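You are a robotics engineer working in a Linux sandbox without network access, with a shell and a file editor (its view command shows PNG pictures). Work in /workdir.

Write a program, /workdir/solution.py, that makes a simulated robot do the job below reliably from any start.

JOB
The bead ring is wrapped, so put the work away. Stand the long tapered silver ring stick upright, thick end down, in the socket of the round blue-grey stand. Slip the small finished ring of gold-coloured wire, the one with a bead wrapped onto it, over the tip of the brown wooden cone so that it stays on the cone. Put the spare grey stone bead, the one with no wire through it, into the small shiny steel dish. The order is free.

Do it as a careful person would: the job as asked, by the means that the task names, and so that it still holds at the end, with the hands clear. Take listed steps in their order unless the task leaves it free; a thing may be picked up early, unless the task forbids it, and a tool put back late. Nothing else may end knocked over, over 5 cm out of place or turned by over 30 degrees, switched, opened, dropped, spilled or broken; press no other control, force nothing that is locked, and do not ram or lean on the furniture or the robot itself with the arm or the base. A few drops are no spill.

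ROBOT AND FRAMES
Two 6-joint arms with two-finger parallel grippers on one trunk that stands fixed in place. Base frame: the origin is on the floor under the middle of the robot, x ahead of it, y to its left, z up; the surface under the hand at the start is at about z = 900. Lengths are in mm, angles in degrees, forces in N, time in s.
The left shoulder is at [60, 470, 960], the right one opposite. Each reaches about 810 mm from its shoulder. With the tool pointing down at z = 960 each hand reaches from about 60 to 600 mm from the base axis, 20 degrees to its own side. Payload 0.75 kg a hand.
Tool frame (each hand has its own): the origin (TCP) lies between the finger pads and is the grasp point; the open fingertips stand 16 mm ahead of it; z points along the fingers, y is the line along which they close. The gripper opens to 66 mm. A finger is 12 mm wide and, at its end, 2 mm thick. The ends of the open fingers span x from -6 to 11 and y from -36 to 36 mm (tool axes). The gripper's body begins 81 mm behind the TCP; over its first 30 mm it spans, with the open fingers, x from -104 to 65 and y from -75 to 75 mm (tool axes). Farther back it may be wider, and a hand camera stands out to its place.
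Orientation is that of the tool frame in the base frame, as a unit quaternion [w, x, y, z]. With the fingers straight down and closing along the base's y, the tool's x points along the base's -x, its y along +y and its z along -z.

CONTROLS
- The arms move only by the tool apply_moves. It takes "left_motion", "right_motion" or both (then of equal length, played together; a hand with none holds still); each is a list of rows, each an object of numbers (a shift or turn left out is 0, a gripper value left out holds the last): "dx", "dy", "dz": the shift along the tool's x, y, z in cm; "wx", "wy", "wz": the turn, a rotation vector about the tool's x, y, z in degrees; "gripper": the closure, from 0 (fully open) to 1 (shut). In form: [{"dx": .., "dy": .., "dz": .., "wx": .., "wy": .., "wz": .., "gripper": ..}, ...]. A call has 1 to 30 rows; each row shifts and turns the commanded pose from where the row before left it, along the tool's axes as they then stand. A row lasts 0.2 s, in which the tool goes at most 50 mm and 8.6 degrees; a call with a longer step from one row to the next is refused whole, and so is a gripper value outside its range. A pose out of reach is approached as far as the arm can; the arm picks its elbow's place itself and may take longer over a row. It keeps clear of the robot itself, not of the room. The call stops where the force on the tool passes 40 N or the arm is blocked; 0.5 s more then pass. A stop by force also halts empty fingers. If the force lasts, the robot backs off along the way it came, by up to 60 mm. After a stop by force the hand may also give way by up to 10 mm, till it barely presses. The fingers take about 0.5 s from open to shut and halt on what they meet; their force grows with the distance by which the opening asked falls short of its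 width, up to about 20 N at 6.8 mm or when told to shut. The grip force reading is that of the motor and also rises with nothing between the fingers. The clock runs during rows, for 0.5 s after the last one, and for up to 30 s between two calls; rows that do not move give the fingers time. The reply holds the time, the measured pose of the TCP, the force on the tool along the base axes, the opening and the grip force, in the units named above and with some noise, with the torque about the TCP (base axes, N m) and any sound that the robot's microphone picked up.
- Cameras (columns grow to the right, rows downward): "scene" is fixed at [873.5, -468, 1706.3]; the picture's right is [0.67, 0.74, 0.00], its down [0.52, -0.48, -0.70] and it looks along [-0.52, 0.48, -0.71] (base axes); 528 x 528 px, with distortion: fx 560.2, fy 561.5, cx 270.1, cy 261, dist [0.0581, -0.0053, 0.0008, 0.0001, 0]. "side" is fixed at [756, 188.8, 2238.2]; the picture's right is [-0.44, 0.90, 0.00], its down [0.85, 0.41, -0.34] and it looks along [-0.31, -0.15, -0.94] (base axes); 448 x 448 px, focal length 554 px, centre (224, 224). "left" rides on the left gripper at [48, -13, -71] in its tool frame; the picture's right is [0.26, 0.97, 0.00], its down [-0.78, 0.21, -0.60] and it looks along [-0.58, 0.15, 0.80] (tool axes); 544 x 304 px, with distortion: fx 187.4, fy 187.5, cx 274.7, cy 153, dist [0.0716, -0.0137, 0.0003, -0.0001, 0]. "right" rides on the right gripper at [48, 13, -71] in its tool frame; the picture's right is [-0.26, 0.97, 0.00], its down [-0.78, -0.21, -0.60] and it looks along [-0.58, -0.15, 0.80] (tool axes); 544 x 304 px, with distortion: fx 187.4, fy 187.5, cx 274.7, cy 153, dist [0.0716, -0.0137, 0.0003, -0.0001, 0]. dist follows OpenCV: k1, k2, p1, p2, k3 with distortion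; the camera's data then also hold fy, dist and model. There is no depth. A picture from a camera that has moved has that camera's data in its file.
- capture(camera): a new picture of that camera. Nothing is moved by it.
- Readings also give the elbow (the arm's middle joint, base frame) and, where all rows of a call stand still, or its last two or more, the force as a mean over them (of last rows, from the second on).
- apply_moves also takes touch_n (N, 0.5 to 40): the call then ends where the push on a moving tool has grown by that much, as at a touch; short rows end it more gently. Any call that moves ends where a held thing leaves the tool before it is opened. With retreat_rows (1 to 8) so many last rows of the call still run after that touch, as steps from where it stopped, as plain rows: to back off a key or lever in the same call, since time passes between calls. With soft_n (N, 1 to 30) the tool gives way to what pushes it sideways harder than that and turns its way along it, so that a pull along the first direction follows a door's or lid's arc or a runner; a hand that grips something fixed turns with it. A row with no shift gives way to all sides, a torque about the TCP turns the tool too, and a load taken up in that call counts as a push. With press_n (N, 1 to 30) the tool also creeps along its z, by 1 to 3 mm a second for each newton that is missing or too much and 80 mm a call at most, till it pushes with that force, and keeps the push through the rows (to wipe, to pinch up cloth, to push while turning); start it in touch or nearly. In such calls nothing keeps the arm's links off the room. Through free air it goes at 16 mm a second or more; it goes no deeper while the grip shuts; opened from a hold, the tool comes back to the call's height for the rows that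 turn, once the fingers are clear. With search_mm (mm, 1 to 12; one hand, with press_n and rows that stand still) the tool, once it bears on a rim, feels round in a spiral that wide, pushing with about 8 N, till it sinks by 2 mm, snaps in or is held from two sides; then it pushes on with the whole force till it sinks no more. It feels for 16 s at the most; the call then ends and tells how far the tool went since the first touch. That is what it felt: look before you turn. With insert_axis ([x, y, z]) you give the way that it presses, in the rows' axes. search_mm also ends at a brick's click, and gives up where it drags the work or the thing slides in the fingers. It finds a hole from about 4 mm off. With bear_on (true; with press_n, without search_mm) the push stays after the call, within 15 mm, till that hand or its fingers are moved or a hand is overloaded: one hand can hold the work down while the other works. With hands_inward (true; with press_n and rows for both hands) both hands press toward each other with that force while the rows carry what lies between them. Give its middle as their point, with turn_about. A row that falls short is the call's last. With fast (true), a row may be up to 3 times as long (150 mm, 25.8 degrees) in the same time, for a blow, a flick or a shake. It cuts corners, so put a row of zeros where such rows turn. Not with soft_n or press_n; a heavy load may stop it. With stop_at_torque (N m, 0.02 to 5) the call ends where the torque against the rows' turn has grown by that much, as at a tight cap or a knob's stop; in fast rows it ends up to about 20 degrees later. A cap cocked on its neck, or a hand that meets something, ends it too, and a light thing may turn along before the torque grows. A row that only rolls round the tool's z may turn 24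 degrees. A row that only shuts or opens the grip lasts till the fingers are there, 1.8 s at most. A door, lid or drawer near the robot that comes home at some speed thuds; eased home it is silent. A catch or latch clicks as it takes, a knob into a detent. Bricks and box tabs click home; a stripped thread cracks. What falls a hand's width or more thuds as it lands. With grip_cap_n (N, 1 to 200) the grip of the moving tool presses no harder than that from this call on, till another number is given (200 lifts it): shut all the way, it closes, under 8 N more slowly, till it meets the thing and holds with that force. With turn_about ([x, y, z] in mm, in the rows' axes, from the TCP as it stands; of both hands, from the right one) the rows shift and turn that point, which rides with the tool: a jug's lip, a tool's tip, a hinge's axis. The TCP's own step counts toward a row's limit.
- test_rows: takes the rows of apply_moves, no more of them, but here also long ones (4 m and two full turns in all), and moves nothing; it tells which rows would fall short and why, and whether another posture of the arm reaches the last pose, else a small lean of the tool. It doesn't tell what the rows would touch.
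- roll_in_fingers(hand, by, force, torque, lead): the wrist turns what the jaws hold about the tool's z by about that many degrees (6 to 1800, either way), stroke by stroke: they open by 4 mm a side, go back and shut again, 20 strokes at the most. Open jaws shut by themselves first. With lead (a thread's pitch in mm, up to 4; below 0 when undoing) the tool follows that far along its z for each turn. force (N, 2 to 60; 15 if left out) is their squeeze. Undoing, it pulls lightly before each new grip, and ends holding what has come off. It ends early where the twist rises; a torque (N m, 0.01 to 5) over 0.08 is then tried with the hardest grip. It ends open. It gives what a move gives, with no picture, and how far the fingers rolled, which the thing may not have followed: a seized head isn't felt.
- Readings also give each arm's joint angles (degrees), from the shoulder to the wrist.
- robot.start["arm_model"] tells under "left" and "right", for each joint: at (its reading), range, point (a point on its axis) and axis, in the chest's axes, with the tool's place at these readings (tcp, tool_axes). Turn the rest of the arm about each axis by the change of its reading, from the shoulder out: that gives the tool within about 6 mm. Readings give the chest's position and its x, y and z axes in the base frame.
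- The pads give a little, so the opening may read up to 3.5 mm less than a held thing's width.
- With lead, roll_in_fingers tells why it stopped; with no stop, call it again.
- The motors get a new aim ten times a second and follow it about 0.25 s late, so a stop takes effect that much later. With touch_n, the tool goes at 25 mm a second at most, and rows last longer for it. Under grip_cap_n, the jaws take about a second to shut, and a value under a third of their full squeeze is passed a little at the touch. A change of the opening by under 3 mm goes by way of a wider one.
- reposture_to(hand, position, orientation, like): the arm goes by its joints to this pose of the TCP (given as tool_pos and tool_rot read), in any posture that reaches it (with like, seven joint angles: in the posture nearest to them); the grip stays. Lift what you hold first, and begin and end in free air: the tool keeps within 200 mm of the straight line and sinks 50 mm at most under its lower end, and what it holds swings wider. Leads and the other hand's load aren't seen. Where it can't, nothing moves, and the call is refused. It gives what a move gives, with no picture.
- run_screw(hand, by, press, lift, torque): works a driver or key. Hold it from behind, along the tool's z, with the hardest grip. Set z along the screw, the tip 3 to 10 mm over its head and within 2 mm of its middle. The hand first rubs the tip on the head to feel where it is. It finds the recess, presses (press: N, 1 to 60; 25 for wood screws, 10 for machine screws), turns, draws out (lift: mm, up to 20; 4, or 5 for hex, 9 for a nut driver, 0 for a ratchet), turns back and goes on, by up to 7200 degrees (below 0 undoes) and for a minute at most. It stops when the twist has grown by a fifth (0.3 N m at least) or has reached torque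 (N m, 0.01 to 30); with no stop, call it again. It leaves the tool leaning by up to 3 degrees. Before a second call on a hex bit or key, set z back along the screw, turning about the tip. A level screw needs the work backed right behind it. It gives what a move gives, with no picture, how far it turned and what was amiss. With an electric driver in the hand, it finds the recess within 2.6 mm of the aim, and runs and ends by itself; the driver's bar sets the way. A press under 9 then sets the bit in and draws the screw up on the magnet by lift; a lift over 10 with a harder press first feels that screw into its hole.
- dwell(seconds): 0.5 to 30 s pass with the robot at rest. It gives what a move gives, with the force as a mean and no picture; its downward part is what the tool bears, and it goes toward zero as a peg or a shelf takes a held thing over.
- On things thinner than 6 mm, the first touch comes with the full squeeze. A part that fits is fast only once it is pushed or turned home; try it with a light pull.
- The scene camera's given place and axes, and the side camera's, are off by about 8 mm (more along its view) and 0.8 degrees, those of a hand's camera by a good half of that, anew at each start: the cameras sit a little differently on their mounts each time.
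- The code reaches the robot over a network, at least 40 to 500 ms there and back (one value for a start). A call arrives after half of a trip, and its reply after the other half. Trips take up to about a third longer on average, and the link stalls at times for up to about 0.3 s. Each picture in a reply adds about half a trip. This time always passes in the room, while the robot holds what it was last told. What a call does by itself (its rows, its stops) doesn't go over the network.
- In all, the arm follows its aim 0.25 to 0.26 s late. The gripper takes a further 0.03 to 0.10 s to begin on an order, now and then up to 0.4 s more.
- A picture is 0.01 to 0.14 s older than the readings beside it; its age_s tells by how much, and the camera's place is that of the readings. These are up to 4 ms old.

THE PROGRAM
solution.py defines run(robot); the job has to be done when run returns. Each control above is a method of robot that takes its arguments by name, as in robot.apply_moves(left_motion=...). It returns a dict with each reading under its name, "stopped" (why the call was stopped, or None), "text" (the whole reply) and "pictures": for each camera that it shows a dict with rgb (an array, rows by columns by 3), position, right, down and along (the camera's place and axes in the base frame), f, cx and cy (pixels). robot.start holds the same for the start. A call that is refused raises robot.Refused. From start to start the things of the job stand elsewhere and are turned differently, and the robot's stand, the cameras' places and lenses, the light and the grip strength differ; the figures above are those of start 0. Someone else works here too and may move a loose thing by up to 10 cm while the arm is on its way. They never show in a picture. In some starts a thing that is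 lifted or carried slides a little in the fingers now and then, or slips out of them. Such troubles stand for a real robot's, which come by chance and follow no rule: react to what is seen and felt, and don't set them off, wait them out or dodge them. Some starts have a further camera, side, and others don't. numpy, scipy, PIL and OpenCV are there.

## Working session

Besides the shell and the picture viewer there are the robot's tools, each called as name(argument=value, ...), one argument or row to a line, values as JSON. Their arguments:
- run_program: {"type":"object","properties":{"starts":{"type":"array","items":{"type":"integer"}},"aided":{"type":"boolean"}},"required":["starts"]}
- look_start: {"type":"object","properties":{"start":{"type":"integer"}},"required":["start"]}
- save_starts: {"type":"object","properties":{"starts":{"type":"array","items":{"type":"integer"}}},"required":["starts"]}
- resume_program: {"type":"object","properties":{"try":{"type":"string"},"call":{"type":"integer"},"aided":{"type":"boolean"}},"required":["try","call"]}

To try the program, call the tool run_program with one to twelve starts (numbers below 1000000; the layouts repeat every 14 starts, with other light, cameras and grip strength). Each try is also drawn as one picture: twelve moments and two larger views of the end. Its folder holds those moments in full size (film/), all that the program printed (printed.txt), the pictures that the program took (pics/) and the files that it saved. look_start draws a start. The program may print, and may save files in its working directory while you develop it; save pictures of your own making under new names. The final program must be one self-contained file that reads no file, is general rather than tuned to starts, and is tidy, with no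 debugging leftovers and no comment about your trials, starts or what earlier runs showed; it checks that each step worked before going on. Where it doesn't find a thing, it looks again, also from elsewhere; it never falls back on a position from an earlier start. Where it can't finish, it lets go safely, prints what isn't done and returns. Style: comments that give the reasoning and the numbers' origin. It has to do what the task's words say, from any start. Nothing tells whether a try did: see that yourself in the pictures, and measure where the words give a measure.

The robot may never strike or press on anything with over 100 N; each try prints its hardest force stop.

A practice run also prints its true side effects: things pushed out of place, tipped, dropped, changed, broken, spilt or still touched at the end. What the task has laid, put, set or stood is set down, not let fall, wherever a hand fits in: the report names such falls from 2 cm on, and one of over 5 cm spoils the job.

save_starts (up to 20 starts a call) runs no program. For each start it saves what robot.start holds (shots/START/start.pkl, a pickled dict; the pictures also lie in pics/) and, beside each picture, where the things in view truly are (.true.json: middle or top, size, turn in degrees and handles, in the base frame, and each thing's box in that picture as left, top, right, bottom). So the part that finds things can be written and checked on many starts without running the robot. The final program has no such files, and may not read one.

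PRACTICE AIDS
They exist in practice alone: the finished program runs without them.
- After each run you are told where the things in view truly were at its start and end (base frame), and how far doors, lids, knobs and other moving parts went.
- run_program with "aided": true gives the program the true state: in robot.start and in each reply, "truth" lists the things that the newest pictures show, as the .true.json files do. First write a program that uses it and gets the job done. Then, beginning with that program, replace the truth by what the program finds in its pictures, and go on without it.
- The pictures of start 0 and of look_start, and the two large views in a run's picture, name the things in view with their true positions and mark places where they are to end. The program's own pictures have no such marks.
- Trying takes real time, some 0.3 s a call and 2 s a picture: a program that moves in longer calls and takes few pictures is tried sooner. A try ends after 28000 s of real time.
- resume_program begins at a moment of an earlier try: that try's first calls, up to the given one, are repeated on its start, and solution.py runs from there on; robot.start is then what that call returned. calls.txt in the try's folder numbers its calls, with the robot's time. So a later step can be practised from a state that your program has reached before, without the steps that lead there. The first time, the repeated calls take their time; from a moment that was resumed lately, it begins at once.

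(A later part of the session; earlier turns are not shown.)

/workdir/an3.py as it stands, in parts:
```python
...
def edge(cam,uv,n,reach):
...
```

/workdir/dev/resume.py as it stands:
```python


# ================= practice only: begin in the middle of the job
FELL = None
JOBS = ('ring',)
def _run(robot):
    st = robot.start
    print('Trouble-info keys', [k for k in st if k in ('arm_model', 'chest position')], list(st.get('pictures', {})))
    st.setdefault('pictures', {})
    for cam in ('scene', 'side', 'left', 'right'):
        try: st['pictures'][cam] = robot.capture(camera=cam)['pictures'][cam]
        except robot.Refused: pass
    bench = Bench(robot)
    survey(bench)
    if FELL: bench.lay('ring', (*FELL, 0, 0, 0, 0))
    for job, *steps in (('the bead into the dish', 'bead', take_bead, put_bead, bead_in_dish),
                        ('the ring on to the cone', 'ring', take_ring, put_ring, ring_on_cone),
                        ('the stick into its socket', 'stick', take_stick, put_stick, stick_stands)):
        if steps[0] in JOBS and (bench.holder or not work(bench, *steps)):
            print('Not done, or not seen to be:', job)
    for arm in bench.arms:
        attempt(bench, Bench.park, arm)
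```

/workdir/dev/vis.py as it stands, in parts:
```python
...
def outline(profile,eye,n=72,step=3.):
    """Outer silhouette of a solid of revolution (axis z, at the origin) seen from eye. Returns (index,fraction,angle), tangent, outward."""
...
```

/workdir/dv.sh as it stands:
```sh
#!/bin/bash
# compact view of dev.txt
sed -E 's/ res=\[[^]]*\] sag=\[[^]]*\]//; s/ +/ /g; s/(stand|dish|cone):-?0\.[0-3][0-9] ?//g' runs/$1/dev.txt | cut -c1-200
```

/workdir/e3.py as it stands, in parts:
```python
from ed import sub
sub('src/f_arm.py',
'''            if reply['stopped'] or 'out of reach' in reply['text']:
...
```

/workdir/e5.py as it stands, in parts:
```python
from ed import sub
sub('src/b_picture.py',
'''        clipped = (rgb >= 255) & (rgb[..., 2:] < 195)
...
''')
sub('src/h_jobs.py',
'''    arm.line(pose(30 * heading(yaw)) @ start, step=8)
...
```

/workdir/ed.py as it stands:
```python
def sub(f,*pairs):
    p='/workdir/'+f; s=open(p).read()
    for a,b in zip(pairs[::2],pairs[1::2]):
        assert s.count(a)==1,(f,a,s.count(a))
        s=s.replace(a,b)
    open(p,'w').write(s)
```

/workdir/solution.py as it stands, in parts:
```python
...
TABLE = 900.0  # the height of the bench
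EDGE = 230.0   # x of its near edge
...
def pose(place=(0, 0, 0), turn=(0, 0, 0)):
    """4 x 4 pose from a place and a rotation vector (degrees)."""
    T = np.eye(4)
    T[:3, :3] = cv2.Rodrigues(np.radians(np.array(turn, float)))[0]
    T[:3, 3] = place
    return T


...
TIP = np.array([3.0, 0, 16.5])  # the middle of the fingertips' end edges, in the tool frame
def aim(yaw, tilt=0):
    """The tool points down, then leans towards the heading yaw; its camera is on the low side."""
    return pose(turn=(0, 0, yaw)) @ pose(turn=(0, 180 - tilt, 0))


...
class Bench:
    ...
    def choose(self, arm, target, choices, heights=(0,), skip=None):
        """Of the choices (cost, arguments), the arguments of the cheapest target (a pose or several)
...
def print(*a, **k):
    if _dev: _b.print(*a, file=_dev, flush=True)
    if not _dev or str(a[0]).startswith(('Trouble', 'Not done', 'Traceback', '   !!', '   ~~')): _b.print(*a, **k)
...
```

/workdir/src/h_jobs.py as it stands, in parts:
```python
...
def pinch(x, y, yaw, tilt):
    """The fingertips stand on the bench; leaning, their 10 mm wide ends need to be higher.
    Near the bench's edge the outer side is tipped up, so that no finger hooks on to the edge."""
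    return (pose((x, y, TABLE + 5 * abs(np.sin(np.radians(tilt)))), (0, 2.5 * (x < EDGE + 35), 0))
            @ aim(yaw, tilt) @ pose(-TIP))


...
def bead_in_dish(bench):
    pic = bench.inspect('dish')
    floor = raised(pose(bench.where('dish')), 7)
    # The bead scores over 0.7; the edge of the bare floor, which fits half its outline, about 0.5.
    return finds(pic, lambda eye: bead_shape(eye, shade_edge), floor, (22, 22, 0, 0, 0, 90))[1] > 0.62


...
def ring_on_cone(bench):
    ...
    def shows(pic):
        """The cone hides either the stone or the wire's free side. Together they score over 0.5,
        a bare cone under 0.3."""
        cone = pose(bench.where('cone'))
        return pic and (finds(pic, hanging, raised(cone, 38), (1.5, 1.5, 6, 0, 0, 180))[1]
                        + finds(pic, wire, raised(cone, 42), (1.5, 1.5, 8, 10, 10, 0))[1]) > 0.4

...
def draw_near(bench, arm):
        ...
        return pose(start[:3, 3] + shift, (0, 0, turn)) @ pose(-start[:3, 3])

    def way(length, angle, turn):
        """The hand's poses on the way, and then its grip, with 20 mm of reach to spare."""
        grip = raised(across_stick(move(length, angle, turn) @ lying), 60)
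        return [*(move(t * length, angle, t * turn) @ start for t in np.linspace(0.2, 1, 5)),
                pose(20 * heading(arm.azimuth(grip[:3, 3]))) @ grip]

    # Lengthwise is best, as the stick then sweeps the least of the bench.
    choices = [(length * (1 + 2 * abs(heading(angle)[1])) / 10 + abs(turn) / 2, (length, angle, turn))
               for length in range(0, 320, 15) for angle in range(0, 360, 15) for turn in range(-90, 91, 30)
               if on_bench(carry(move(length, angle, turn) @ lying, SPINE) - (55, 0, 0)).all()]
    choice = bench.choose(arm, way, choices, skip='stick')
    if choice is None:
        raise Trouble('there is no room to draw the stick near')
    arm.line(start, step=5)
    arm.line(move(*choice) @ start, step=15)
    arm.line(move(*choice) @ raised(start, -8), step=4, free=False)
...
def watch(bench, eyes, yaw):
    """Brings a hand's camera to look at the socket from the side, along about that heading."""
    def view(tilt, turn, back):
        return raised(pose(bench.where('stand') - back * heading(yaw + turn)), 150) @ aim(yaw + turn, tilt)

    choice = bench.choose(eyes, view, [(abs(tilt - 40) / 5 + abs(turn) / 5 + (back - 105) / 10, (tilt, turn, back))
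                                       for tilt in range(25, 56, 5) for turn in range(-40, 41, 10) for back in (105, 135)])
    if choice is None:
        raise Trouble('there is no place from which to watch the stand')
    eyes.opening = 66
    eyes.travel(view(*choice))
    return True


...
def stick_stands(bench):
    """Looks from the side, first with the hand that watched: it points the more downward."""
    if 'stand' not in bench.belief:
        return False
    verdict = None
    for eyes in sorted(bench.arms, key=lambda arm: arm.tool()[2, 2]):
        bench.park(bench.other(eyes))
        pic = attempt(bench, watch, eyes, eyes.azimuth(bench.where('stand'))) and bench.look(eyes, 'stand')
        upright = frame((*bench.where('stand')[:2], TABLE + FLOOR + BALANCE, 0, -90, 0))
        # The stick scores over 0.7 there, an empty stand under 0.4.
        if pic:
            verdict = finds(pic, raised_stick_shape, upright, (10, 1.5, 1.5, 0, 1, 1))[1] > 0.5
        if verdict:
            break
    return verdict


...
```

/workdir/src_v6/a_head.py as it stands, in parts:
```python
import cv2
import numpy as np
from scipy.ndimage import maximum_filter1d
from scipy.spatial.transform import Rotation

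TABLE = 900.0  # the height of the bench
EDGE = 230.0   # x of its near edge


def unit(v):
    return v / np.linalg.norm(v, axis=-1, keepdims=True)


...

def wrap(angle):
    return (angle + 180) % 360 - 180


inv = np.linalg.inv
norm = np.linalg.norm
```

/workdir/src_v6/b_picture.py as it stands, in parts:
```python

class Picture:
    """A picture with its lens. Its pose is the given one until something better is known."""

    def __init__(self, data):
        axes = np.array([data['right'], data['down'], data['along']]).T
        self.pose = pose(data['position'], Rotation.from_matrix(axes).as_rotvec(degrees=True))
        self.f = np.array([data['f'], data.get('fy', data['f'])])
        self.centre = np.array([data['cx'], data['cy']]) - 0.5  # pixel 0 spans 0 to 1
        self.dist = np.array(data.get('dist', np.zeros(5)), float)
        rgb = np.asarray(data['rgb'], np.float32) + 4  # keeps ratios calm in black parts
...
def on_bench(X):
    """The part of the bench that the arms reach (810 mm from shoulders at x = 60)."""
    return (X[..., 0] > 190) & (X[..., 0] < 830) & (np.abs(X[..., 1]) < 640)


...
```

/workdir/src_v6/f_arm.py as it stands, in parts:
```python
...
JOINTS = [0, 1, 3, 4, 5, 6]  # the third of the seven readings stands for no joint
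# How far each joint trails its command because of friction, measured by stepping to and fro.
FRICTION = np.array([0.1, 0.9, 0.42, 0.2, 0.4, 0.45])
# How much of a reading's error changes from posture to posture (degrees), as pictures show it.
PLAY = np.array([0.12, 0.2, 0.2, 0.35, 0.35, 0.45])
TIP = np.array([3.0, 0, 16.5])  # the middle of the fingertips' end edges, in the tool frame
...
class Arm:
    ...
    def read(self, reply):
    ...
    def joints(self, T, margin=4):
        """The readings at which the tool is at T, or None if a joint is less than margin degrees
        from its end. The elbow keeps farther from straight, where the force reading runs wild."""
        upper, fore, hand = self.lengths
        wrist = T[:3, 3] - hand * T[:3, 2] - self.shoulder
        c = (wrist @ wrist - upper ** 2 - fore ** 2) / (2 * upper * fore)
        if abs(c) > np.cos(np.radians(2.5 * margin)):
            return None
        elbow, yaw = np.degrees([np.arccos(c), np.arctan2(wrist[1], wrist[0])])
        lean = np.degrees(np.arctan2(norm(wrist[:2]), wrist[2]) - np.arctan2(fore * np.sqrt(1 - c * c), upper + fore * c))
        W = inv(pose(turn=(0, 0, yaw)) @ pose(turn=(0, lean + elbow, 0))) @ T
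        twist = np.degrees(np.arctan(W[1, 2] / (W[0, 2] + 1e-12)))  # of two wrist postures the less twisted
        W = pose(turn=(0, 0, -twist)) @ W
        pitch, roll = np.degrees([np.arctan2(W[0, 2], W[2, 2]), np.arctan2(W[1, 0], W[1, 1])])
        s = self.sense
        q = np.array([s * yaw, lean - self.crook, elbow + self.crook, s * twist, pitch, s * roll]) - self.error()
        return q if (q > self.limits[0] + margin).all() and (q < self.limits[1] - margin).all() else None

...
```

```bash
cd /workdir && for s in 58 60; do ./dv.sh 023_start$s | sed -n '/Trouble-info/,/GRIP (0/p' | cut -c1-150; echo; done; ./dv.sh 023_start56 | sed -n 14,36p | cut -c1-150
```

```text
Trouble-info (55, 0) [-0.18 0. -0.98] [ 3.87 0.25 17.08]
 30 l t=108 travel<_run to=[295. 62. 969.] err=[-0. 0.6 0.9] f=[ 1. 0. -3.] gap=20.0
 31 l t=110 line<_run to=[295. 62. 939.] err=[ 0.6 -0.1 3.7] f=[ 0. -4. 1.] gap=20.0
 32 l t=114 line<_run to=[295. 62. 926.] err=[-0.2 0.8 0.7] f=[-2. 6. -1.] gap=19.7
 33 l GRIP (40,) gap=40.5 gf=0.1 tip=[306.4 63.3 915. ]
 34 l t=117 line<_run to=[254. 63. 956.] err=[-0. 1.2 -3.1] f=[ 1. 4. -4.] gap=40.5
 35 l t=124 travel<view to=[ 331. 50. 1030.] err=[-1.8 -0.3 5.8] f=[-4. 6. -2.] gap=66.2
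 LOOK 36 l ('ring',) MISS 1.7s stand:0.75 [m0 d0.6 n85 r0.18] cone:0.88 [m0 d0.8 n81 r0.26] ring:0.40
 LOOK 37 l () ok 0.8s stand:0.76 [m0 d0.1 n85 r0.24] cone:0.89 [m0 d0.2 n81 r0.26]
 38 l t=129 travel<view to=[ 282. 51. 1030.] err=[ 1.2 -1.9 -2.9] f=[ 5. -9. 2.] gap=66.2
 LOOK 39 l ('ring',) MISS 1.6s stand:0.85 [m0 d0.6 n98 r0.27] cone:0.89 [m0 d0.7 n85 r0.27] ring:0.41
 LOOK 40 l () ok 0.8s stand:0.86 [m0 d0.1 n99 r0.30] cone:0.88 [m0 d0.0 n85 r0.28]
 41 l t=135 travel<view to=[ 330. 100. 1030.] err=[-0.8 -1.2 0.8] f=[-1. -0. -4.] gap=66.2
 LOOK 42 l ('ring',) MISS 1.1s stand:0.62 ring:0.40
 LOOK 43 l () ok 0.6s stand:0.62 
 44 l t=140 travel<view to=[ 326. 11. 1030.] err=[0.5 1.6 3.8] f=[-6. 11. -6.] gap=66.2
 LOOK 45 l ('ring',) MISS 1.4s stand:0.83 [m0 d0.5 n90 r0.23] cone:0.88 [m0 d0.5 n85 r0.27] ring:0.39
 LOOK 46 l () ok 0.8s stand:0.82 [m0 d0.0 n90 r0.22] cone:0.88 [m0 d0.1 n86 r0.28]
 47 l t=146 travel<view to=[ 373. 59. 1030.] err=[ 0.3 -1.5 -3.9] f=[ 3. -3. -1.] gap=66.2
 LOOK 48 l ('ring',) MISS 1.3s stand:0.65 cone:0.87 [m0 d0.4 n75 r0.29] ring:0.36
 LOOK 49 l () ok 0.6s stand:0.62 cone:0.87 [m0 d0.1 n75 r0.30]
 50 l t=152 travel<lay_flat to=[276. 55. 965.] err=[ 1.7 0.5 -2.2] f=[ 3. -7. -1.] gap=3.2
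 51 l t=155 line<lay_flat to=[276. 55. 930.] err=[1.2 0.3 4.5] f=[ 4. -7. 4.] gap=3.2
 52 l t=158 line<lay_flat to=[321. 55. 930.] err=[0.9 0.4 5.9] f=[ 3. -4. 3.] gap=3.2
 53 l t=161 line<lay_flat to=[322. 55. 965.] err=[ 0.5 2. -0.3] f=[-3. 6. -6.] gap=3.2
 54 l t=164 travel<view to=[ 292. 71. 1030.] err=[-1.3 0.3 0.4] f=[ 0. -0. -3.] gap=66.1
 LOOK 55 l ('ring',) ok 1.8s stand:0.85 [m0 d0.6 n99 r0.29] ring:0.40 ring*:0.71 [m0 d0.2 n52 r0.60]
 56 l t=168 travel<view to=[ 319. 74. 1030.] err=[-0.8 -0. 4.4] f=[ 5. -7. 4.] gap=66.1
 LOOK 57 l ('ring',) ok 1.2s stand:0.82 [m0 d0.4 n94 r0.23] cone:0.41 ring:0.80 [m0 d0.4 n52 r0.52]
 58 l t=174 travel<approach to=[331. 62. 951.] err=[1.6 1.5 2. ] f=[-8. 13. -6.] gap=36.0
 LOOK 59 l ('ring',) ok 1.8s cone:0.91 [m0 d0.6 n72 r0.31] ring:0.76 [m0 d0.5 n50 r0.61]
 60 l t=178 line<grasp to=[331. 61. 930.] err=[2. 0.1 1.6] f=[ 1. -1. -0.] gap=36.0
 61 l t=181 line<settle to=[331. 61. 930.] err=[ 0.1 0.3 -0.9] f=[-4. 5. -2.] gap=36.0
 62 l t=183 line<grasp to=[331. 61. 912.] err=[ 1.4 -0.2 3.1] f=[-2. 6. 1.] gap=36.1
 63 l t=185 grasp<take_ring to=[332. 61. 915.] err=[0.6 0. 0.4] f=[-3. 4. -1.] gap=36.0
 LOOK 64 l ('ring',) ok 1.9s cone:0.91 [m0 d0.5 n54 r0.27] ring:0.65 [m1 d0.2 n50 r0.51]
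 65 l GRIP (0, 10) gap=20.1 gf=8.0 tip=[329.5 60.7 900. ]

Trouble-info (55, 0) [-0.17 0.24 -0.96] [ 4.82 0.58 18.61]
 31 l t=105 travel<_run to=[353. 250. 970.] err=[-2. -1.7 3.4] f=[ 4. -7. -1.] gap=19.4
 32 l t=108 line<_run to=[354. 251. 941.] err=[ 0.4 -0.2 3. ] f=[ 0. -5. 0.] gap=19.4
 33 l t=111 line<_run to=[354. 252. 928.] err=[ 0.2 -1.6 1.2] f=[ 0. 2. -2.] gap=19.4
 34 l GRIP (40,) gap=40.1 gf=0.0 tip=[365.7 250.3 916.5]
 35 l t=115 line<_run to=[313. 251. 957.] err=[ 0.4 -1. 1.4] f=[ 4. -4. -1.] gap=40.1
 36 l t=121 travel<view to=[ 387. 239. 1030.] err=[ 0.5 0.2 -1.6] f=[ 4. -3. 4.] gap=66.0
 LOOK 37 l ('ring',) MISS 2.2s cone:0.84 [m0 d0.8 n73 r0.26] ring:0.23
 LOOK 38 l () ok 1.3s cone:0.86 [m0 d0.1 n73 r0.26]
 39 l t=127 travel<view to=[ 337. 240. 1030.] err=[ 2.9 0. -2.8] f=[ 8. -6. 3.] gap=66.0
 LOOK 40 l ('ring',) MISS 1.7s cone:0.92 [m0 d0.4 n79 r0.25] ring:0.25
 LOOK 41 l () ok 0.8s cone:0.92 [m0 d0.1 n79 r0.25]
 42 l t=133 travel<view to=[ 386. 288. 1030.] err=[-2.5 1.4 1.5] f=[-7. 4. -5.] gap=66.0
 LOOK 43 l ('ring',) MISS 1.4s cone:0.46 ring:0.40
 LOOK 44 l () ok 0.8s cone:0.47
 45 l t=139 travel<view to=[ 387. 190. 1030.] err=[-0.2 0.8 1. ] f=[-4. 3. -3.] gap=66.0
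 LOOK 46 l ('ring',) MISS 2.0s cone:0.88 [m0 d0.7 n71 r0.23] ring:0.19
 LOOK 47 l () ok 1.1s cone:0.87 [m0 d0.0 n71 r0.22]
 48 l t=146 travel<view to=[ 436. 238. 1030.] err=[-1.7 -1. -0.5] f=[-8. 4. -3.] gap=66.0
 LOOK 49 l ('ring',) MISS 1.3s stand:0.75 [m0 d0.8 n45 r0.14] cone:0.63 ring:0.21
 LOOK 50 l () ok 0.7s stand:0.74 [m0 d0.1 n46 r0.19] cone:0.65 [m1 d0.7 n56 r0.24]
 51 l t=152 travel<lay_flat to=[338. 249. 965.] err=[ 2.1 -2.8 0.2] f=[ 6. -4. -0.] gap=3.5
 52 l t=155 line<lay_flat to=[338. 248. 930.] err=[ 0.6 -2.5 1.7] f=[ 3. -3. 1.] gap=3.5
 53 l t=158 line<lay_flat to=[383. 248. 930.] err=[-1.2 -0.2 0.2] f=[-7. 5. -4.] gap=3.5
 54 l t=161 line<lay_flat to=[383. 248. 965.] err=[-0.2 -0.3 -4.2] f=[ 6. -4. -1.] gap=3.5
 55 l t=164 travel<view to=[ 348. 259. 1030.] err=[ 0.5 0.8 -2.1] f=[ 5. -4. -0.] gap=66.1
 LOOK 56 l ('ring',) ok 1.8s cone:0.90 [m0 d0.6 n78 r0.20] ring:0.32 ring*:0.83 [m0 d0.4 n54 r0.43]
 57 l t=168 travel<view to=[ 374. 261. 1030.] err=[-0.8 1.4 0.6] f=[-5. 3. -4.] gap=66.1
 LOOK 58 l ('ring',) ok 1.5s cone:0.88 [m0 d0.2 n76 r0.21] ring:0.84 [m0 d0.1 n53 r0.54]
 59 l t=174 travel<approach to=[390. 252. 952.] err=[ 1.5 -2.5 2.9] f=[ 0. -2. 2.] gap=35.9
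 LOOK 60 l ('ring',) ok 0.8s ring:0.76 [m0 d0.4 n50 r0.46]
 61 l t=177 line<grasp to=[390. 252. 931.] err=[ 0.3 -0.7 -0. ] f=[ 5. -3. 2.] gap=35.9
 62 l t=180 line<grasp to=[390. 252. 913.] err=[ 0.4 -0.6 3.5] f=[-8. 7. -0.] gap=35.9
 63 l t=182 grasp<take_ring to=[390. 252. 916.] err=[ 0.3 -0.4 0.3] f=[-3. 2. -0.] gap=35.9
 LOOK 64 l ('ring',) ok 0.6s ring:0.69 [m1 d0.8 n44 r0.50]
 65 l GRIP (0, 10) gap=20.0 gf=8.6 tip=[388.6 251.1 899.4]

 LOOK 13 l ('stick',) ok 3.7s dish:0.70 [m1 d10.9 n53 r0.39] lying_stick*:0.82 lying_stick*:0.82 lying_stick*:0.57 lying_stick*:0.60 [m0 d0.4 n89 r0.3
 14 l t=63 travel<park to=[ 300. 471. 1150.] err=[-3.2 0.5 -1.1] f=[-1. 1. -4.] gap=65.9
 15 r t=68 travel<view to=[ 445. -170. 1030.] err=[-0.8 4. -0.4] f=[12. 8. 8.] gap=66.0
 LOOK 16 r ('dish',) ok 0.3s dish:0.98 [m2 d5.1 n72 r0.51]
 17 r t=73 travel<park to=[ 300. -469. 1150.] err=[-1.2 -2.4 -1.1] f=[-0. -1. 1.] gap=66.0
 18 l t=77 travel<view to=[ 355. 274. 1030.] err=[ 2. -2.9 0.1] f=[ 7. -5. 4.] gap=65.9
 LOOK 19 l ('ring',) ok 1.2s stand:0.61 cone:0.87 [m0 d0.4 n65 r0.21] ring*:0.73 [m0 d0.5 n47 r0.55]
 20 l t=82 travel<view to=[ 301. 306. 1030.] err=[-0.6 -1.6 -0.5] f=[ 3. -3. 0.] gap=65.9
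 LOOK 21 l ('ring',) ok 0.9s stand:0.49 cone:0.93 [m0 d0.8 n74 r0.30] ring:0.88 [m1 d0.3 n52 r0.40]
 23 l t=91 travel<approach to=[301. 297. 950.] err=[-0.2 -1.5 2.4] f=[ 1. 0. -2.] gap=35.9
 LOOK 24 l ('ring',) ok 1.0s stand:0.90 [m1 d2.8 n85 r0.22] cone:0.79 [m0 d0.2 n47 r0.33] ring:0.87 [m3 d0.8 n49 r0.52]
 25 l t=95 line<grasp to=[299. 297. 929.] err=[-0.2 -0.3 1. ] f=[-2. 1. -2.] gap=35.9
 26 l t=98 line<grasp to=[299. 297. 911.] err=[ 0.4 -0.4 2.8] f=[-3. 2. 4.] gap=36.3
 27 l t=100 grasp<_run to=[300. 297. 914.] err=[-0.1 0. -0. ] f=[ 2. -1. -2.] gap=35.7
 LOOK 28 l ('ring',) ok 0.9s stand:0.89 [m0 d0.7 n60 r0.21] cone:0.59 ring:0.92 [m0 d0.4 n50 r0.71]
 29 l GRIP (0, 10) gap=19.3 gf=8.9 tip=[312. 297.2 902.2]
 !! stopped stopped in row 4 (left hand): the held thing left the tool; the commanded pose is now the measured one
 30 l t=105 line<lift to=[300. 296. 954.] err=[ 0.6 0.8 -30.9] f=[ 1. -1. 8.] gap=0.0
Traceback (most recent call last):
 File "solution.py", line 1584, in run
 try: _run(Spy(robot))
 ~~~~^^^^^^^^^^^^
 File "solution.py", line 1604, in _run
```

```bash
cd /workdir && python3 - <<'E'
from ed import sub
sub('src/h_jobs.py', '''    """The fingertips stand on the bench; leaning, their 10 mm wide ends need to be higher.
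    Near the bench's edge the outer side is tipped up, so that no finger hooks on to the edge."""
    return (pose((x, y, TABLE + 5 * abs(np.sin(np.radians(tilt)))), (0, 2.5 * (x < EDGE + 35), 0))
            @ aim(yaw, tilt) @ pose(-TIP))
''','''    """The fingertips stand on the bench. Leaning, their 10 mm wide ends touch it with one corner,
    and take the flat thing nearer to that. Near the bench's edge the outer side is tipped up, so
    that no finger hooks on to the edge."""
    aside = np.clip(tilt / 8, -4, 4)
    height = (5 - abs(aside)) * abs(np.sin(np.radians(tilt)))
    return pose((x, y, TABLE + height), (0, 2.5 * (x < EDGE + 35), 0)) @ aim(yaw, tilt) @ pose(-TIP - (aside, 0, 0))
''')
E
./build.sh dev; cat dev/resume.py >> solution.py
```

```text
1593 solution.py
```

resume_program(
  try="020_start62",
  call=45,
  aided=true,
)

```text
start 62: the program ran to its end; ended at 365 s after 84 calls; force stops 0; side effects: none; picture: runs/024_start62/film.png
truly, at the start (base frame, mm): stone bead middle [382.0, -163.0, 903.0], turned 133.0 degrees; weighing dish middle [473.0, -393.0, 915.0], turned -168.0 degrees; wrapped bead ring middle [386.0, 133.0, 904.0], turned -111.0 degrees; ring cone middle [481.0, -12.0, 939.0], turned -1.0 degrees; ring stick middle [645.0, -161.0, 910.0], turned -90.0 degrees; ring stick stand socket top [360.0, -20.0, 912.0], turned -90.0 degrees; ring stick stand middle [360.0, -20.0, 930.0], turned -90.0 degrees
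truly, at the end (base frame, mm): stone bead middle [474.0, -393.0, 907.0], turned -171.0 degrees; weighing dish middle [473.0, -393.0, 915.0], turned -168.0 degrees; wrapped bead ring middle [543.0, -63.0, 942.0], turned -142.0 degrees; ring cone middle [545.0, -61.0, 939.0], turned -1.0 degrees; ring stick middle [645.0, -161.0, 910.0], turned -90.0 degrees; ring stick stand socket top [360.0, -20.0, 912.0], turned -90.0 degrees
truly, parts that move: rings drawer slides from 0 (shut) to 340 (open) mm: 0 at the start, 0 to 0 on the way, 0 at the end; chain-nose pliers handle turns from 34 (shut) to 0 (open) degrees: 34 at the start, 34 to 34 on the way, 34 at the end; wire nippers handle turns from 20 (shut) to 0 (open) degrees: 20 at the start, 20 to 20 on the way, 20 at the end
Trouble-info keys ['chest position', 'arm_model'] []
Trouble: the left arm cannot get at the cone
Trouble: the left arm cannot get at the cone
Trouble: the left arm cannot get at the cone
```

```bash
cd /workdir && ./dv.sh 024_start62 | sed -n 16,110p | cut -c1-140
```

```text
 LOOK 16 r ('dish',) ok 1.0s dish:0.99 [m2 d4.2 n72 r0.82]
 17 r t=197 travel<view to=[ 526. -207. 1029.] err=[-1.3 -1.5 4.3] f=[-12. -7. -5.] gap=65.7
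 LOOK 18 r ('ring',) MISS 0.8s 
 19 r t=200 travel<view to=[ 578. -187. 1031.] err=[ 1.1 0. -0.7] f=[16. 8. 8.] gap=65.7
 LOOK 20 r ('ring',) MISS 0.9s cone:0.90 [m1 d3.3 n55 r0.16] ring*:0.42
 21 r t=206 travel<park to=[ 300. -470. 1150.] err=[-2.4 1.8 1.1] f=[ 0. 1. -3.] gap=65.7
 22 l t=210 travel<view to=[ 388. 131. 1030.] err=[ 2.4 0.2 -4. ] f=[-0. 1. -2.] gap=66.1
 LOOK 23 l ('ring',) ok 1.4s cone:0.84 [m0 d5.8 n83 r0.20] ring*:0.77 [m0 d1.5 n50 r0.57]
 24 l t=218 travel<approach to=[392. 137. 952.] err=[ 0.1 -0.2 -2. ] f=[ 8. -8. 4.] gap=35.9
 LOOK 25 l ('ring',) ok 0.4s ring:0.72 [m1 d1.9 n49 r0.64]
 26 l t=221 line<grasp to=[392. 137. 930.] err=[-1. 0.9 0. ] f=[-11. 10. -4.] gap=35.9
 27 l t=223 line<grasp to=[392. 137. 912.] err=[1. 0.2 4.7] f=[-5. 5. 5.] gap=36.8
 28 l t=225 grasp<take_ring to=[393. 137. 918.] err=[ 0.4 0.7 -0.2] f=[-7. 6. -2.] gap=36.1
 LOOK 29 l ('ring',) ok 0.3s ring:0.64 [m0 d0.5 n45 r0.54]
 30 l GRIP (0, 10) gap=20.2 gf=8.3 tip=[393.6 134.3 901.6]
 31 l t=230 line<lift to=[395. 137. 943.] err=[ 0.7 0.5 -5.9] f=[ 7. -5. -3.] gap=20.2
 LOOK 32 l ('ring',) ok 0.4s ring:0.74 [m1 d1.0 n46 r0.39]
Trouble: the left arm cannot get at the cone
 33 l t=233 recover<attempt to=[396. 138. 937.] err=[-0.3 0.1 0.3] f=[10. -9. 2.] gap=20.2
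 34 l t=236 line<recover to=[395. 138. 997.] err=[-0.2 -0.4 -2.1] f=[-4. 4. -7.] gap=20.2
Trouble: the left arm cannot get at the cone
 35 l t=238 recover<attempt to=[395. 138. 994.] err=[ 0.3 -0.2 0.7] f=[ 7. -7. 2.] gap=20.2
 36 l t=241 line<recover to=[ 395. 137. 1055.] err=[-1. 0.4 5.1] f=[-2. 3. -2.] gap=20.2
Trouble: the left arm cannot get at the cone
 37 l t=243 recover<attempt to=[ 394. 138. 1060.] err=[-0.2 -0.1 0.9] f=[-10. 11. -10.] gap=20.2
 38 l t=245 line<recover to=[ 394. 138. 1080.] err=[-0.7 0.6 2. ] f=[-5. 5. -4.] gap=20.2
 39 l t=249 travel<put_back to=[280. 60. 958.] err=[ 0.9 1.3 -5.3] f=[ 3. -7. 0.] gap=20.2
 40 l t=253 line<put_back to=[280. 60. 918.] err=[1.1 0.4 2.3] f=[ 4. -7. 1.] gap=20.2
 41 l GRIP (40.2,) gap=39.9 gf=0.1 tip=[279.9 57.4 903.5]
 42 l t=257 line<let_go to=[281. 60. 960.] err=[ 0.2 0.8 -3. ] f=[ 2. -4. -1.] gap=39.9
 43 l t=262 travel<park to=[ 300. 470. 1150.] err=[-4.1 -3.1 4.4] f=[1. 0. 2.] gap=39.9
 44 r t=268 travel<view to=[ 497. -109. 1031.] err=[ 2.3 -1.5 -4.6] f=[12. 8. 8.] gap=65.7
 LOOK 45 r ('cone',) ok 0.3s cone:0.89 [m1 d2.8 n79 r0.27]
 46 r t=272 travel<park to=[ 300. -470. 1151.] err=[-2. 2.3 0.2] f=[3. 1. 4.] gap=65.7
 47 l t=278 travel<view to=[ 342. 8. 1031.] err=[2.1 0.3 2.1] f=[-10. 18. -9.] gap=66.1
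 LOOK 48 l ('stand',) ok 0.5s stand:0.86 [m0 d0.5 n90 r0.32] cone:0.61
 49 l t=284 travel<park to=[ 300. 470. 1150.] err=[-4. -2.2 2.4] f=[ 1. -1. 3.] gap=66.1
 50 r t=289 travel<view to=[ 347. -46. 1030.] err=[ 1.3 -1.3 -6.1] f=[ -9. -12. -8.] gap=65.7
 LOOK 51 r ('stand',) ok 0.7s stand:0.74 [m0 d1.1 n86 r0.42] 
 52 r t=293 travel<view to=[ 508. -185. 1031.] err=[ 0.9 1. -8.2] f=[17. 11. 6.] gap=65.7
 LOOK 53 r ('stick',) ok 0.5s cone:0.46 lying_stick:0.85 [m0 d1.5 n83 r0.69]
 54 r t=298 travel<view to=[ 457. -403. 1030.] err=[-0.2 -0. 3.4] f=[9. 0. 2.] gap=65.7
 LOOK 55 r ('dish',) ok 0.2s dish:0.99 [m1 d2.5 n72 r0.86]
 56 r t=301 travel<park to=[ 300. -470. 1149.] err=[-2.6 1.2 3.4] f=[ 5. -0. 6.] gap=65.7
 57 l t=306 travel<view to=[ 272. 68. 1030.] err=[ 1.3 -0.2 -4.5] f=[-0. 3. -2.] gap=66.1
 LOOK 58 l ('ring',) ok 1.1s stand:0.91 [m0 d1.8 n100 r0.20] cone:0.80 [m1 d1.4 n76 r0.20] ring:0.70 [m0 d1.9 n50 r0.39]
 59 l t=310 travel<view to=[ 270. 69. 1030.] err=[ 0.4 -0.8 -5.9] f=[-3. 2. -4.] gap=66.1
 LOOK 60 l ('ring',) ok 1.1s stand:0.89 [m0 d0.3 n100 r0.20] cone:0.70 [m0 d0.2 n73 r0.30] ring:0.86 [m0 d0.1 n52 r0.55]
 61 l t=315 travel<park to=[ 300. 470. 1150.] err=[-4. -1.7 3.1] f=[-0. -2. -0.] gap=66.1
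 62 r t=321 travel<approach to=[278. 58. 952.] err=[ 4.8 -0.7 -7.1] f=[ -5. -12. -4.] gap=35.8
 LOOK 63 r ('ring',) ok 0.9s stand:0.85 [m2 d3.5 n53 r0.17] ring:0.75 [m2 d2.2 n49 r0.52]
 64 r t=324 line<grasp to=[278. 57. 932.] err=[ 0.7 -1.5 -13.3] f=[ 1. 3. -2.] gap=35.8
 65 r t=326 line<settle to=[278. 57. 931.] err=[ 1.3 -0.9 -12.9] f=[14. 32. 2.] gap=35.8
 66 r t=328 line<settle to=[278. 57. 931.] err=[ 0.8 -0.9 0.4] f=[ 1. 2. -4.] gap=35.8
 67 r t=331 line<grasp to=[278. 57. 913.] err=[ 0.6 -0.7 5.5] f=[-3. -8. -3.] gap=35.8
 68 r t=333 grasp<take_ring to=[279. 56. 918.] err=[0. 0.1 0.9] f=[ 4. 9. -1.] gap=35.8
 LOOK 69 r ('ring',) ok 0.6s stand:0.79 [m1 d1.5 n46 r0.35] ring:0.71 [m0 d0.4 n47 r0.61]
 70 r GRIP (0, 10) gap=20.0 gf=7.7 tip=[278. 54.5 902. ]
 71 r t=338 line<lift to=[279. 56. 944.] err=[-0.3 -2.1 -1.5] f=[-1. -3. -4.] gap=20.0
 LOOK 72 r ('ring',) ok 1.0s stand:0.87 [m0 d0.7 n60 r0.23] ring:0.82 [m1 d0.7 n48 r0.51]
 73 r t=344 travel<approach to=[ 546. -70. 1020.] err=[-2.3 0.8 13.5] f=[2. 0. 2.] gap=20.0
 LOOK 74 r ('cone',) ok 0.4s cone:0.88 [m0 d0.5 n39 r0.18]
 75 r t=347 line<put_ring to=[ 545. -70. 1002.] err=[-1.1 1.4 7.4] f=[-5. -3. -2.] gap=20.0
 76 r t=349 line<settle to=[ 545. -70. 1002.] err=[-0.1 0.4 4.4] f=[11. 9. 7.] gap=20.0
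 LOOK 77 r ('cone', 'ring') ok 0.8s cone:0.70 [m0 d0.7 n43 r0.22] ring:0.80 [m1 d0.0 n47 r0.47]
 78 r t=353 line<put_ring to=[545. -70. 968.] err=[-1.6 -0.7 0.7] f=[-14. -11. -5.] gap=20.0
 LOOK 79 r ('cone',) ok 0.4s cone:0.77 [m0 d0.6 n78 r0.28]
 80 r GRIP (36.0,) gap=35.8 gf=0.1 tip=[549.6 -67.3 952.6]
 81 r t=358 line<let_go to=[ 545. -71. 1013.] err=[-0.1 -0.1 0.4] f=[6. 4. 4.] gap=35.8
 82 r t=360 travel<view to=[ 498. -108. 1031.] err=[ 0.8 -0.1 -8.7] f=[14. 9. 5.] gap=66.0
 LOOK 83 r ('cone',) ok 0.4s cone:0.86 [m0 d0.3 n79 r0.33]
 FINDS [-1.2 0.12 -7.49 0. 0. 21.89] 0.25
 FINDS [ 1.16 -1.15 -4.49 -9.77 13.33 0. ] 0.18
 84 r t=365 travel<park to=[ 300. -470. 1150.] err=[-4.9 2.7 5.4] f=[2. 1. 2.] gap=66.0
left mount [ 1.9 -2.63 -1.77 0.16 -0.03 0.55] [0.61 0.53 0.5 0.3 0.32 0.13]
left offsets [ 0.46 0.18 -0.28 0.33 -1.08 -1.45] [0.25 0.3 0.47 0.35 0.45 0.65]
left play [ 0. 0. 0. -0. 0. 0.] [0.12 0.2 0.2 0.35 0.35 0.45]
right mount [-1.49 -0.52 0.55 0.02 -0.4 -0.07] [0.59 0.51 0.47 0.3 0.32 0.13]
right offsets [ 1.05 0.6 -0.46 -4.6 0.64 2.73] [0.25 0.28 0.46 0.34 0.43 0.48]
right play [-0. 0. -0. -0. 0. -0.] [0.12 0.2 0.2 0.35 0.35 0.45]
cone [547.63 -67.68 900.05 0. -0. 0. ] [2.17 2.15 0.28 0. 0. 0. ]
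stand [361.42 -24.61 900.09 0. 0. -0. ] [1.96 1.45 0.27 0. 0. 0. ]
stick [ 610.44 -164.49 911.26 0. 1.8 0.22] [2.19 2.72 0.3 0. 0. 0.54]
dish [ 473.06 -399.76 899.89 -0. 0. -0. ] [2.37 2.26 0.3 0. 0. 0. ]
ring [ 546.37 -67.97 953.29 -3.71 13.86 -141.6 ] [0. 0. 0. 0. 0. 0.]
CPU 41.366642203
```

```bash
cd /workdir && python3 - <<'E'
from ed import sub
sub('src/a_head.py', '''import cv2
import numpy as np
''', '''"""Puts the bead into the dish, the ring on to the cone and the ring stick into its stand.

The arms' readings are off by more than these small things allow, so the work goes by the hands'
cameras. Each thing is known by its outline. One filter holds the things' poses together with the
errors of the arms and cameras, and every close picture corrects them all. Each step is checked by
a look or by the fingers' opening; what has moved or fallen is searched for and taken up again.

Lengths are in mm and angles in degrees. A pose is a 4 x 4 matrix, in the base frame unless said
otherwise.
"""
import cv2
import numpy as np
''',
'''TABLE = 900.0  # the height of the bench
EDGE = 230.0   # x of its near edge


def unit(v):
    return v / np.linalg.norm(v, axis=-1, keepdims=True)
''', '''TABLE = 900.0  # the height of the bench, as the task gives it
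EDGE = 230.0   # x of its near edge, where the robot's mounting plate ends


# ---------------------------------------------------------------- geometry

inv = np.linalg.inv
norm = np.linalg.norm


def unit(v):
    return v / norm(v, axis=-1, keepdims=True)
''',
'''

def wrap(angle):
    return (angle + 180) % 360 - 180


inv = np.linalg.inv
norm = np.linalg.norm
''', '''
''')
sub('src/b_picture.py', '''class Picture:
''', '''# ---------------------------------------------------------------- pictures

class Picture:
''')
sub('src/f_arm.py',
'''# How far each joint trails its command because of friction, measured by stepping to and fro.
''', '''# How far each joint trails its command because of friction: half of its dead band.
''',
'''# How much of a reading's error changes from posture to posture (degrees), as pictures show it.
''', '''# The part of a reading's error that changes with posture and load: a tenth to a third of it.
''')
sub('src/h_jobs.py',
'''    # The bead scores over 0.7; the edge of the bare floor, which fits half its outline, about 0.5.
''', '''    # The edge of the bare floor fits half of the bead's outline, so clearly more than half must match.
''',
'''        """The cone hides either the stone or the wire's free side. Together they score over 0.5,
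        a bare cone under 0.3."""
''', '''        """The cone hides either the stone or the wire's free side, so their scores are added.
        On a bare cone each comes to no more than the 0.15 or so of chance edges."""
''',
'''        # The stick scores over 0.7 there, an empty stand under 0.4.
        if pic:
''', '''        if pic:  # what lies behind an empty stand doesn't make half of a long straight outline
''',
'''    # Lengthwise is best, as the stick then sweeps the least of the bench.
''', '''    # Lengthwise is best, as the stick then sweeps the least of the bench. It ends 15 mm or more
    # from the near edge, which is 55 mm more than on_bench() asks.
''')
E
grep -n "wrap(" src/*.py; awk 'length>120 {print FILENAME": "FNR": "length}' src/*.py; ./build.sh final; python3 -m pyflakes solution.py 2>&1 | head; cat -s solution.py | wc -l; grep -n -B1 -A3 '^$' solution.py | head -0; python3 - <<'E'
import re
s=open('/workdir/solution.py').read()
print([s[:m.start()].count('\n') for m in re.finditer(r'\n{4,}',s)])
E
```

```text
src/f_arm.py: 85: 122
src/h_jobs.py: 304: 123
1492 solution.py
python3.13: No module named pyflakes
1398
[62, 133]
```

```bash
cd /workdir && python3 - <<'E'
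from ed import sub
sub('src/f_arm.py', '''        lean = np.degrees(np.arctan2(norm(wrist[:2]), wrist[2]) - np.arctan2(fore * np.sqrt(1 - c * c), upper + fore * c))
''', '''        inward = np.arctan2(fore * np.sqrt(1 - c * c), upper + fore * c)
        lean = np.degrees(np.arctan2(norm(wrist[:2]), wrist[2]) - inward)
''')
sub('src/h_jobs.py', '''    choice = bench.choose(eyes, view, [(abs(tilt - 40) / 5 + abs(turn) / 5 + (back - 105) / 10, (tilt, turn, back))
                                       for tilt in range(25, 56, 5) for turn in range(-40, 41, 10) for back in (105, 135)])
''', '''    choices = [(abs(tilt - 40) / 5 + abs(turn) / 5 + (back - 105) / 10, (tilt, turn, back))
               for tilt in range(25, 56, 5) for turn in range(-40, 41, 10) for back in (105, 135)]
    choice = bench.choose(eyes, view, choices)
''')
E
cat > build.sh <<'E'
#!/bin/bash
# build.sh dev|final
cd /workdir
python3 -c "
import glob
open('solution.py','w').write('\n\n\n'.join(open(f).read().strip('\n') for f in sorted(glob.glob('src/[a-z]_*.py')))+'\n')"
[ "$1" = final ] || cat dev/wrap.py >> solution.py
python3 -m py_compile solution.py && wc -l solution.py
E
./build.sh dev; cp -r src src_v7
```

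```text
1605 solution.py
```

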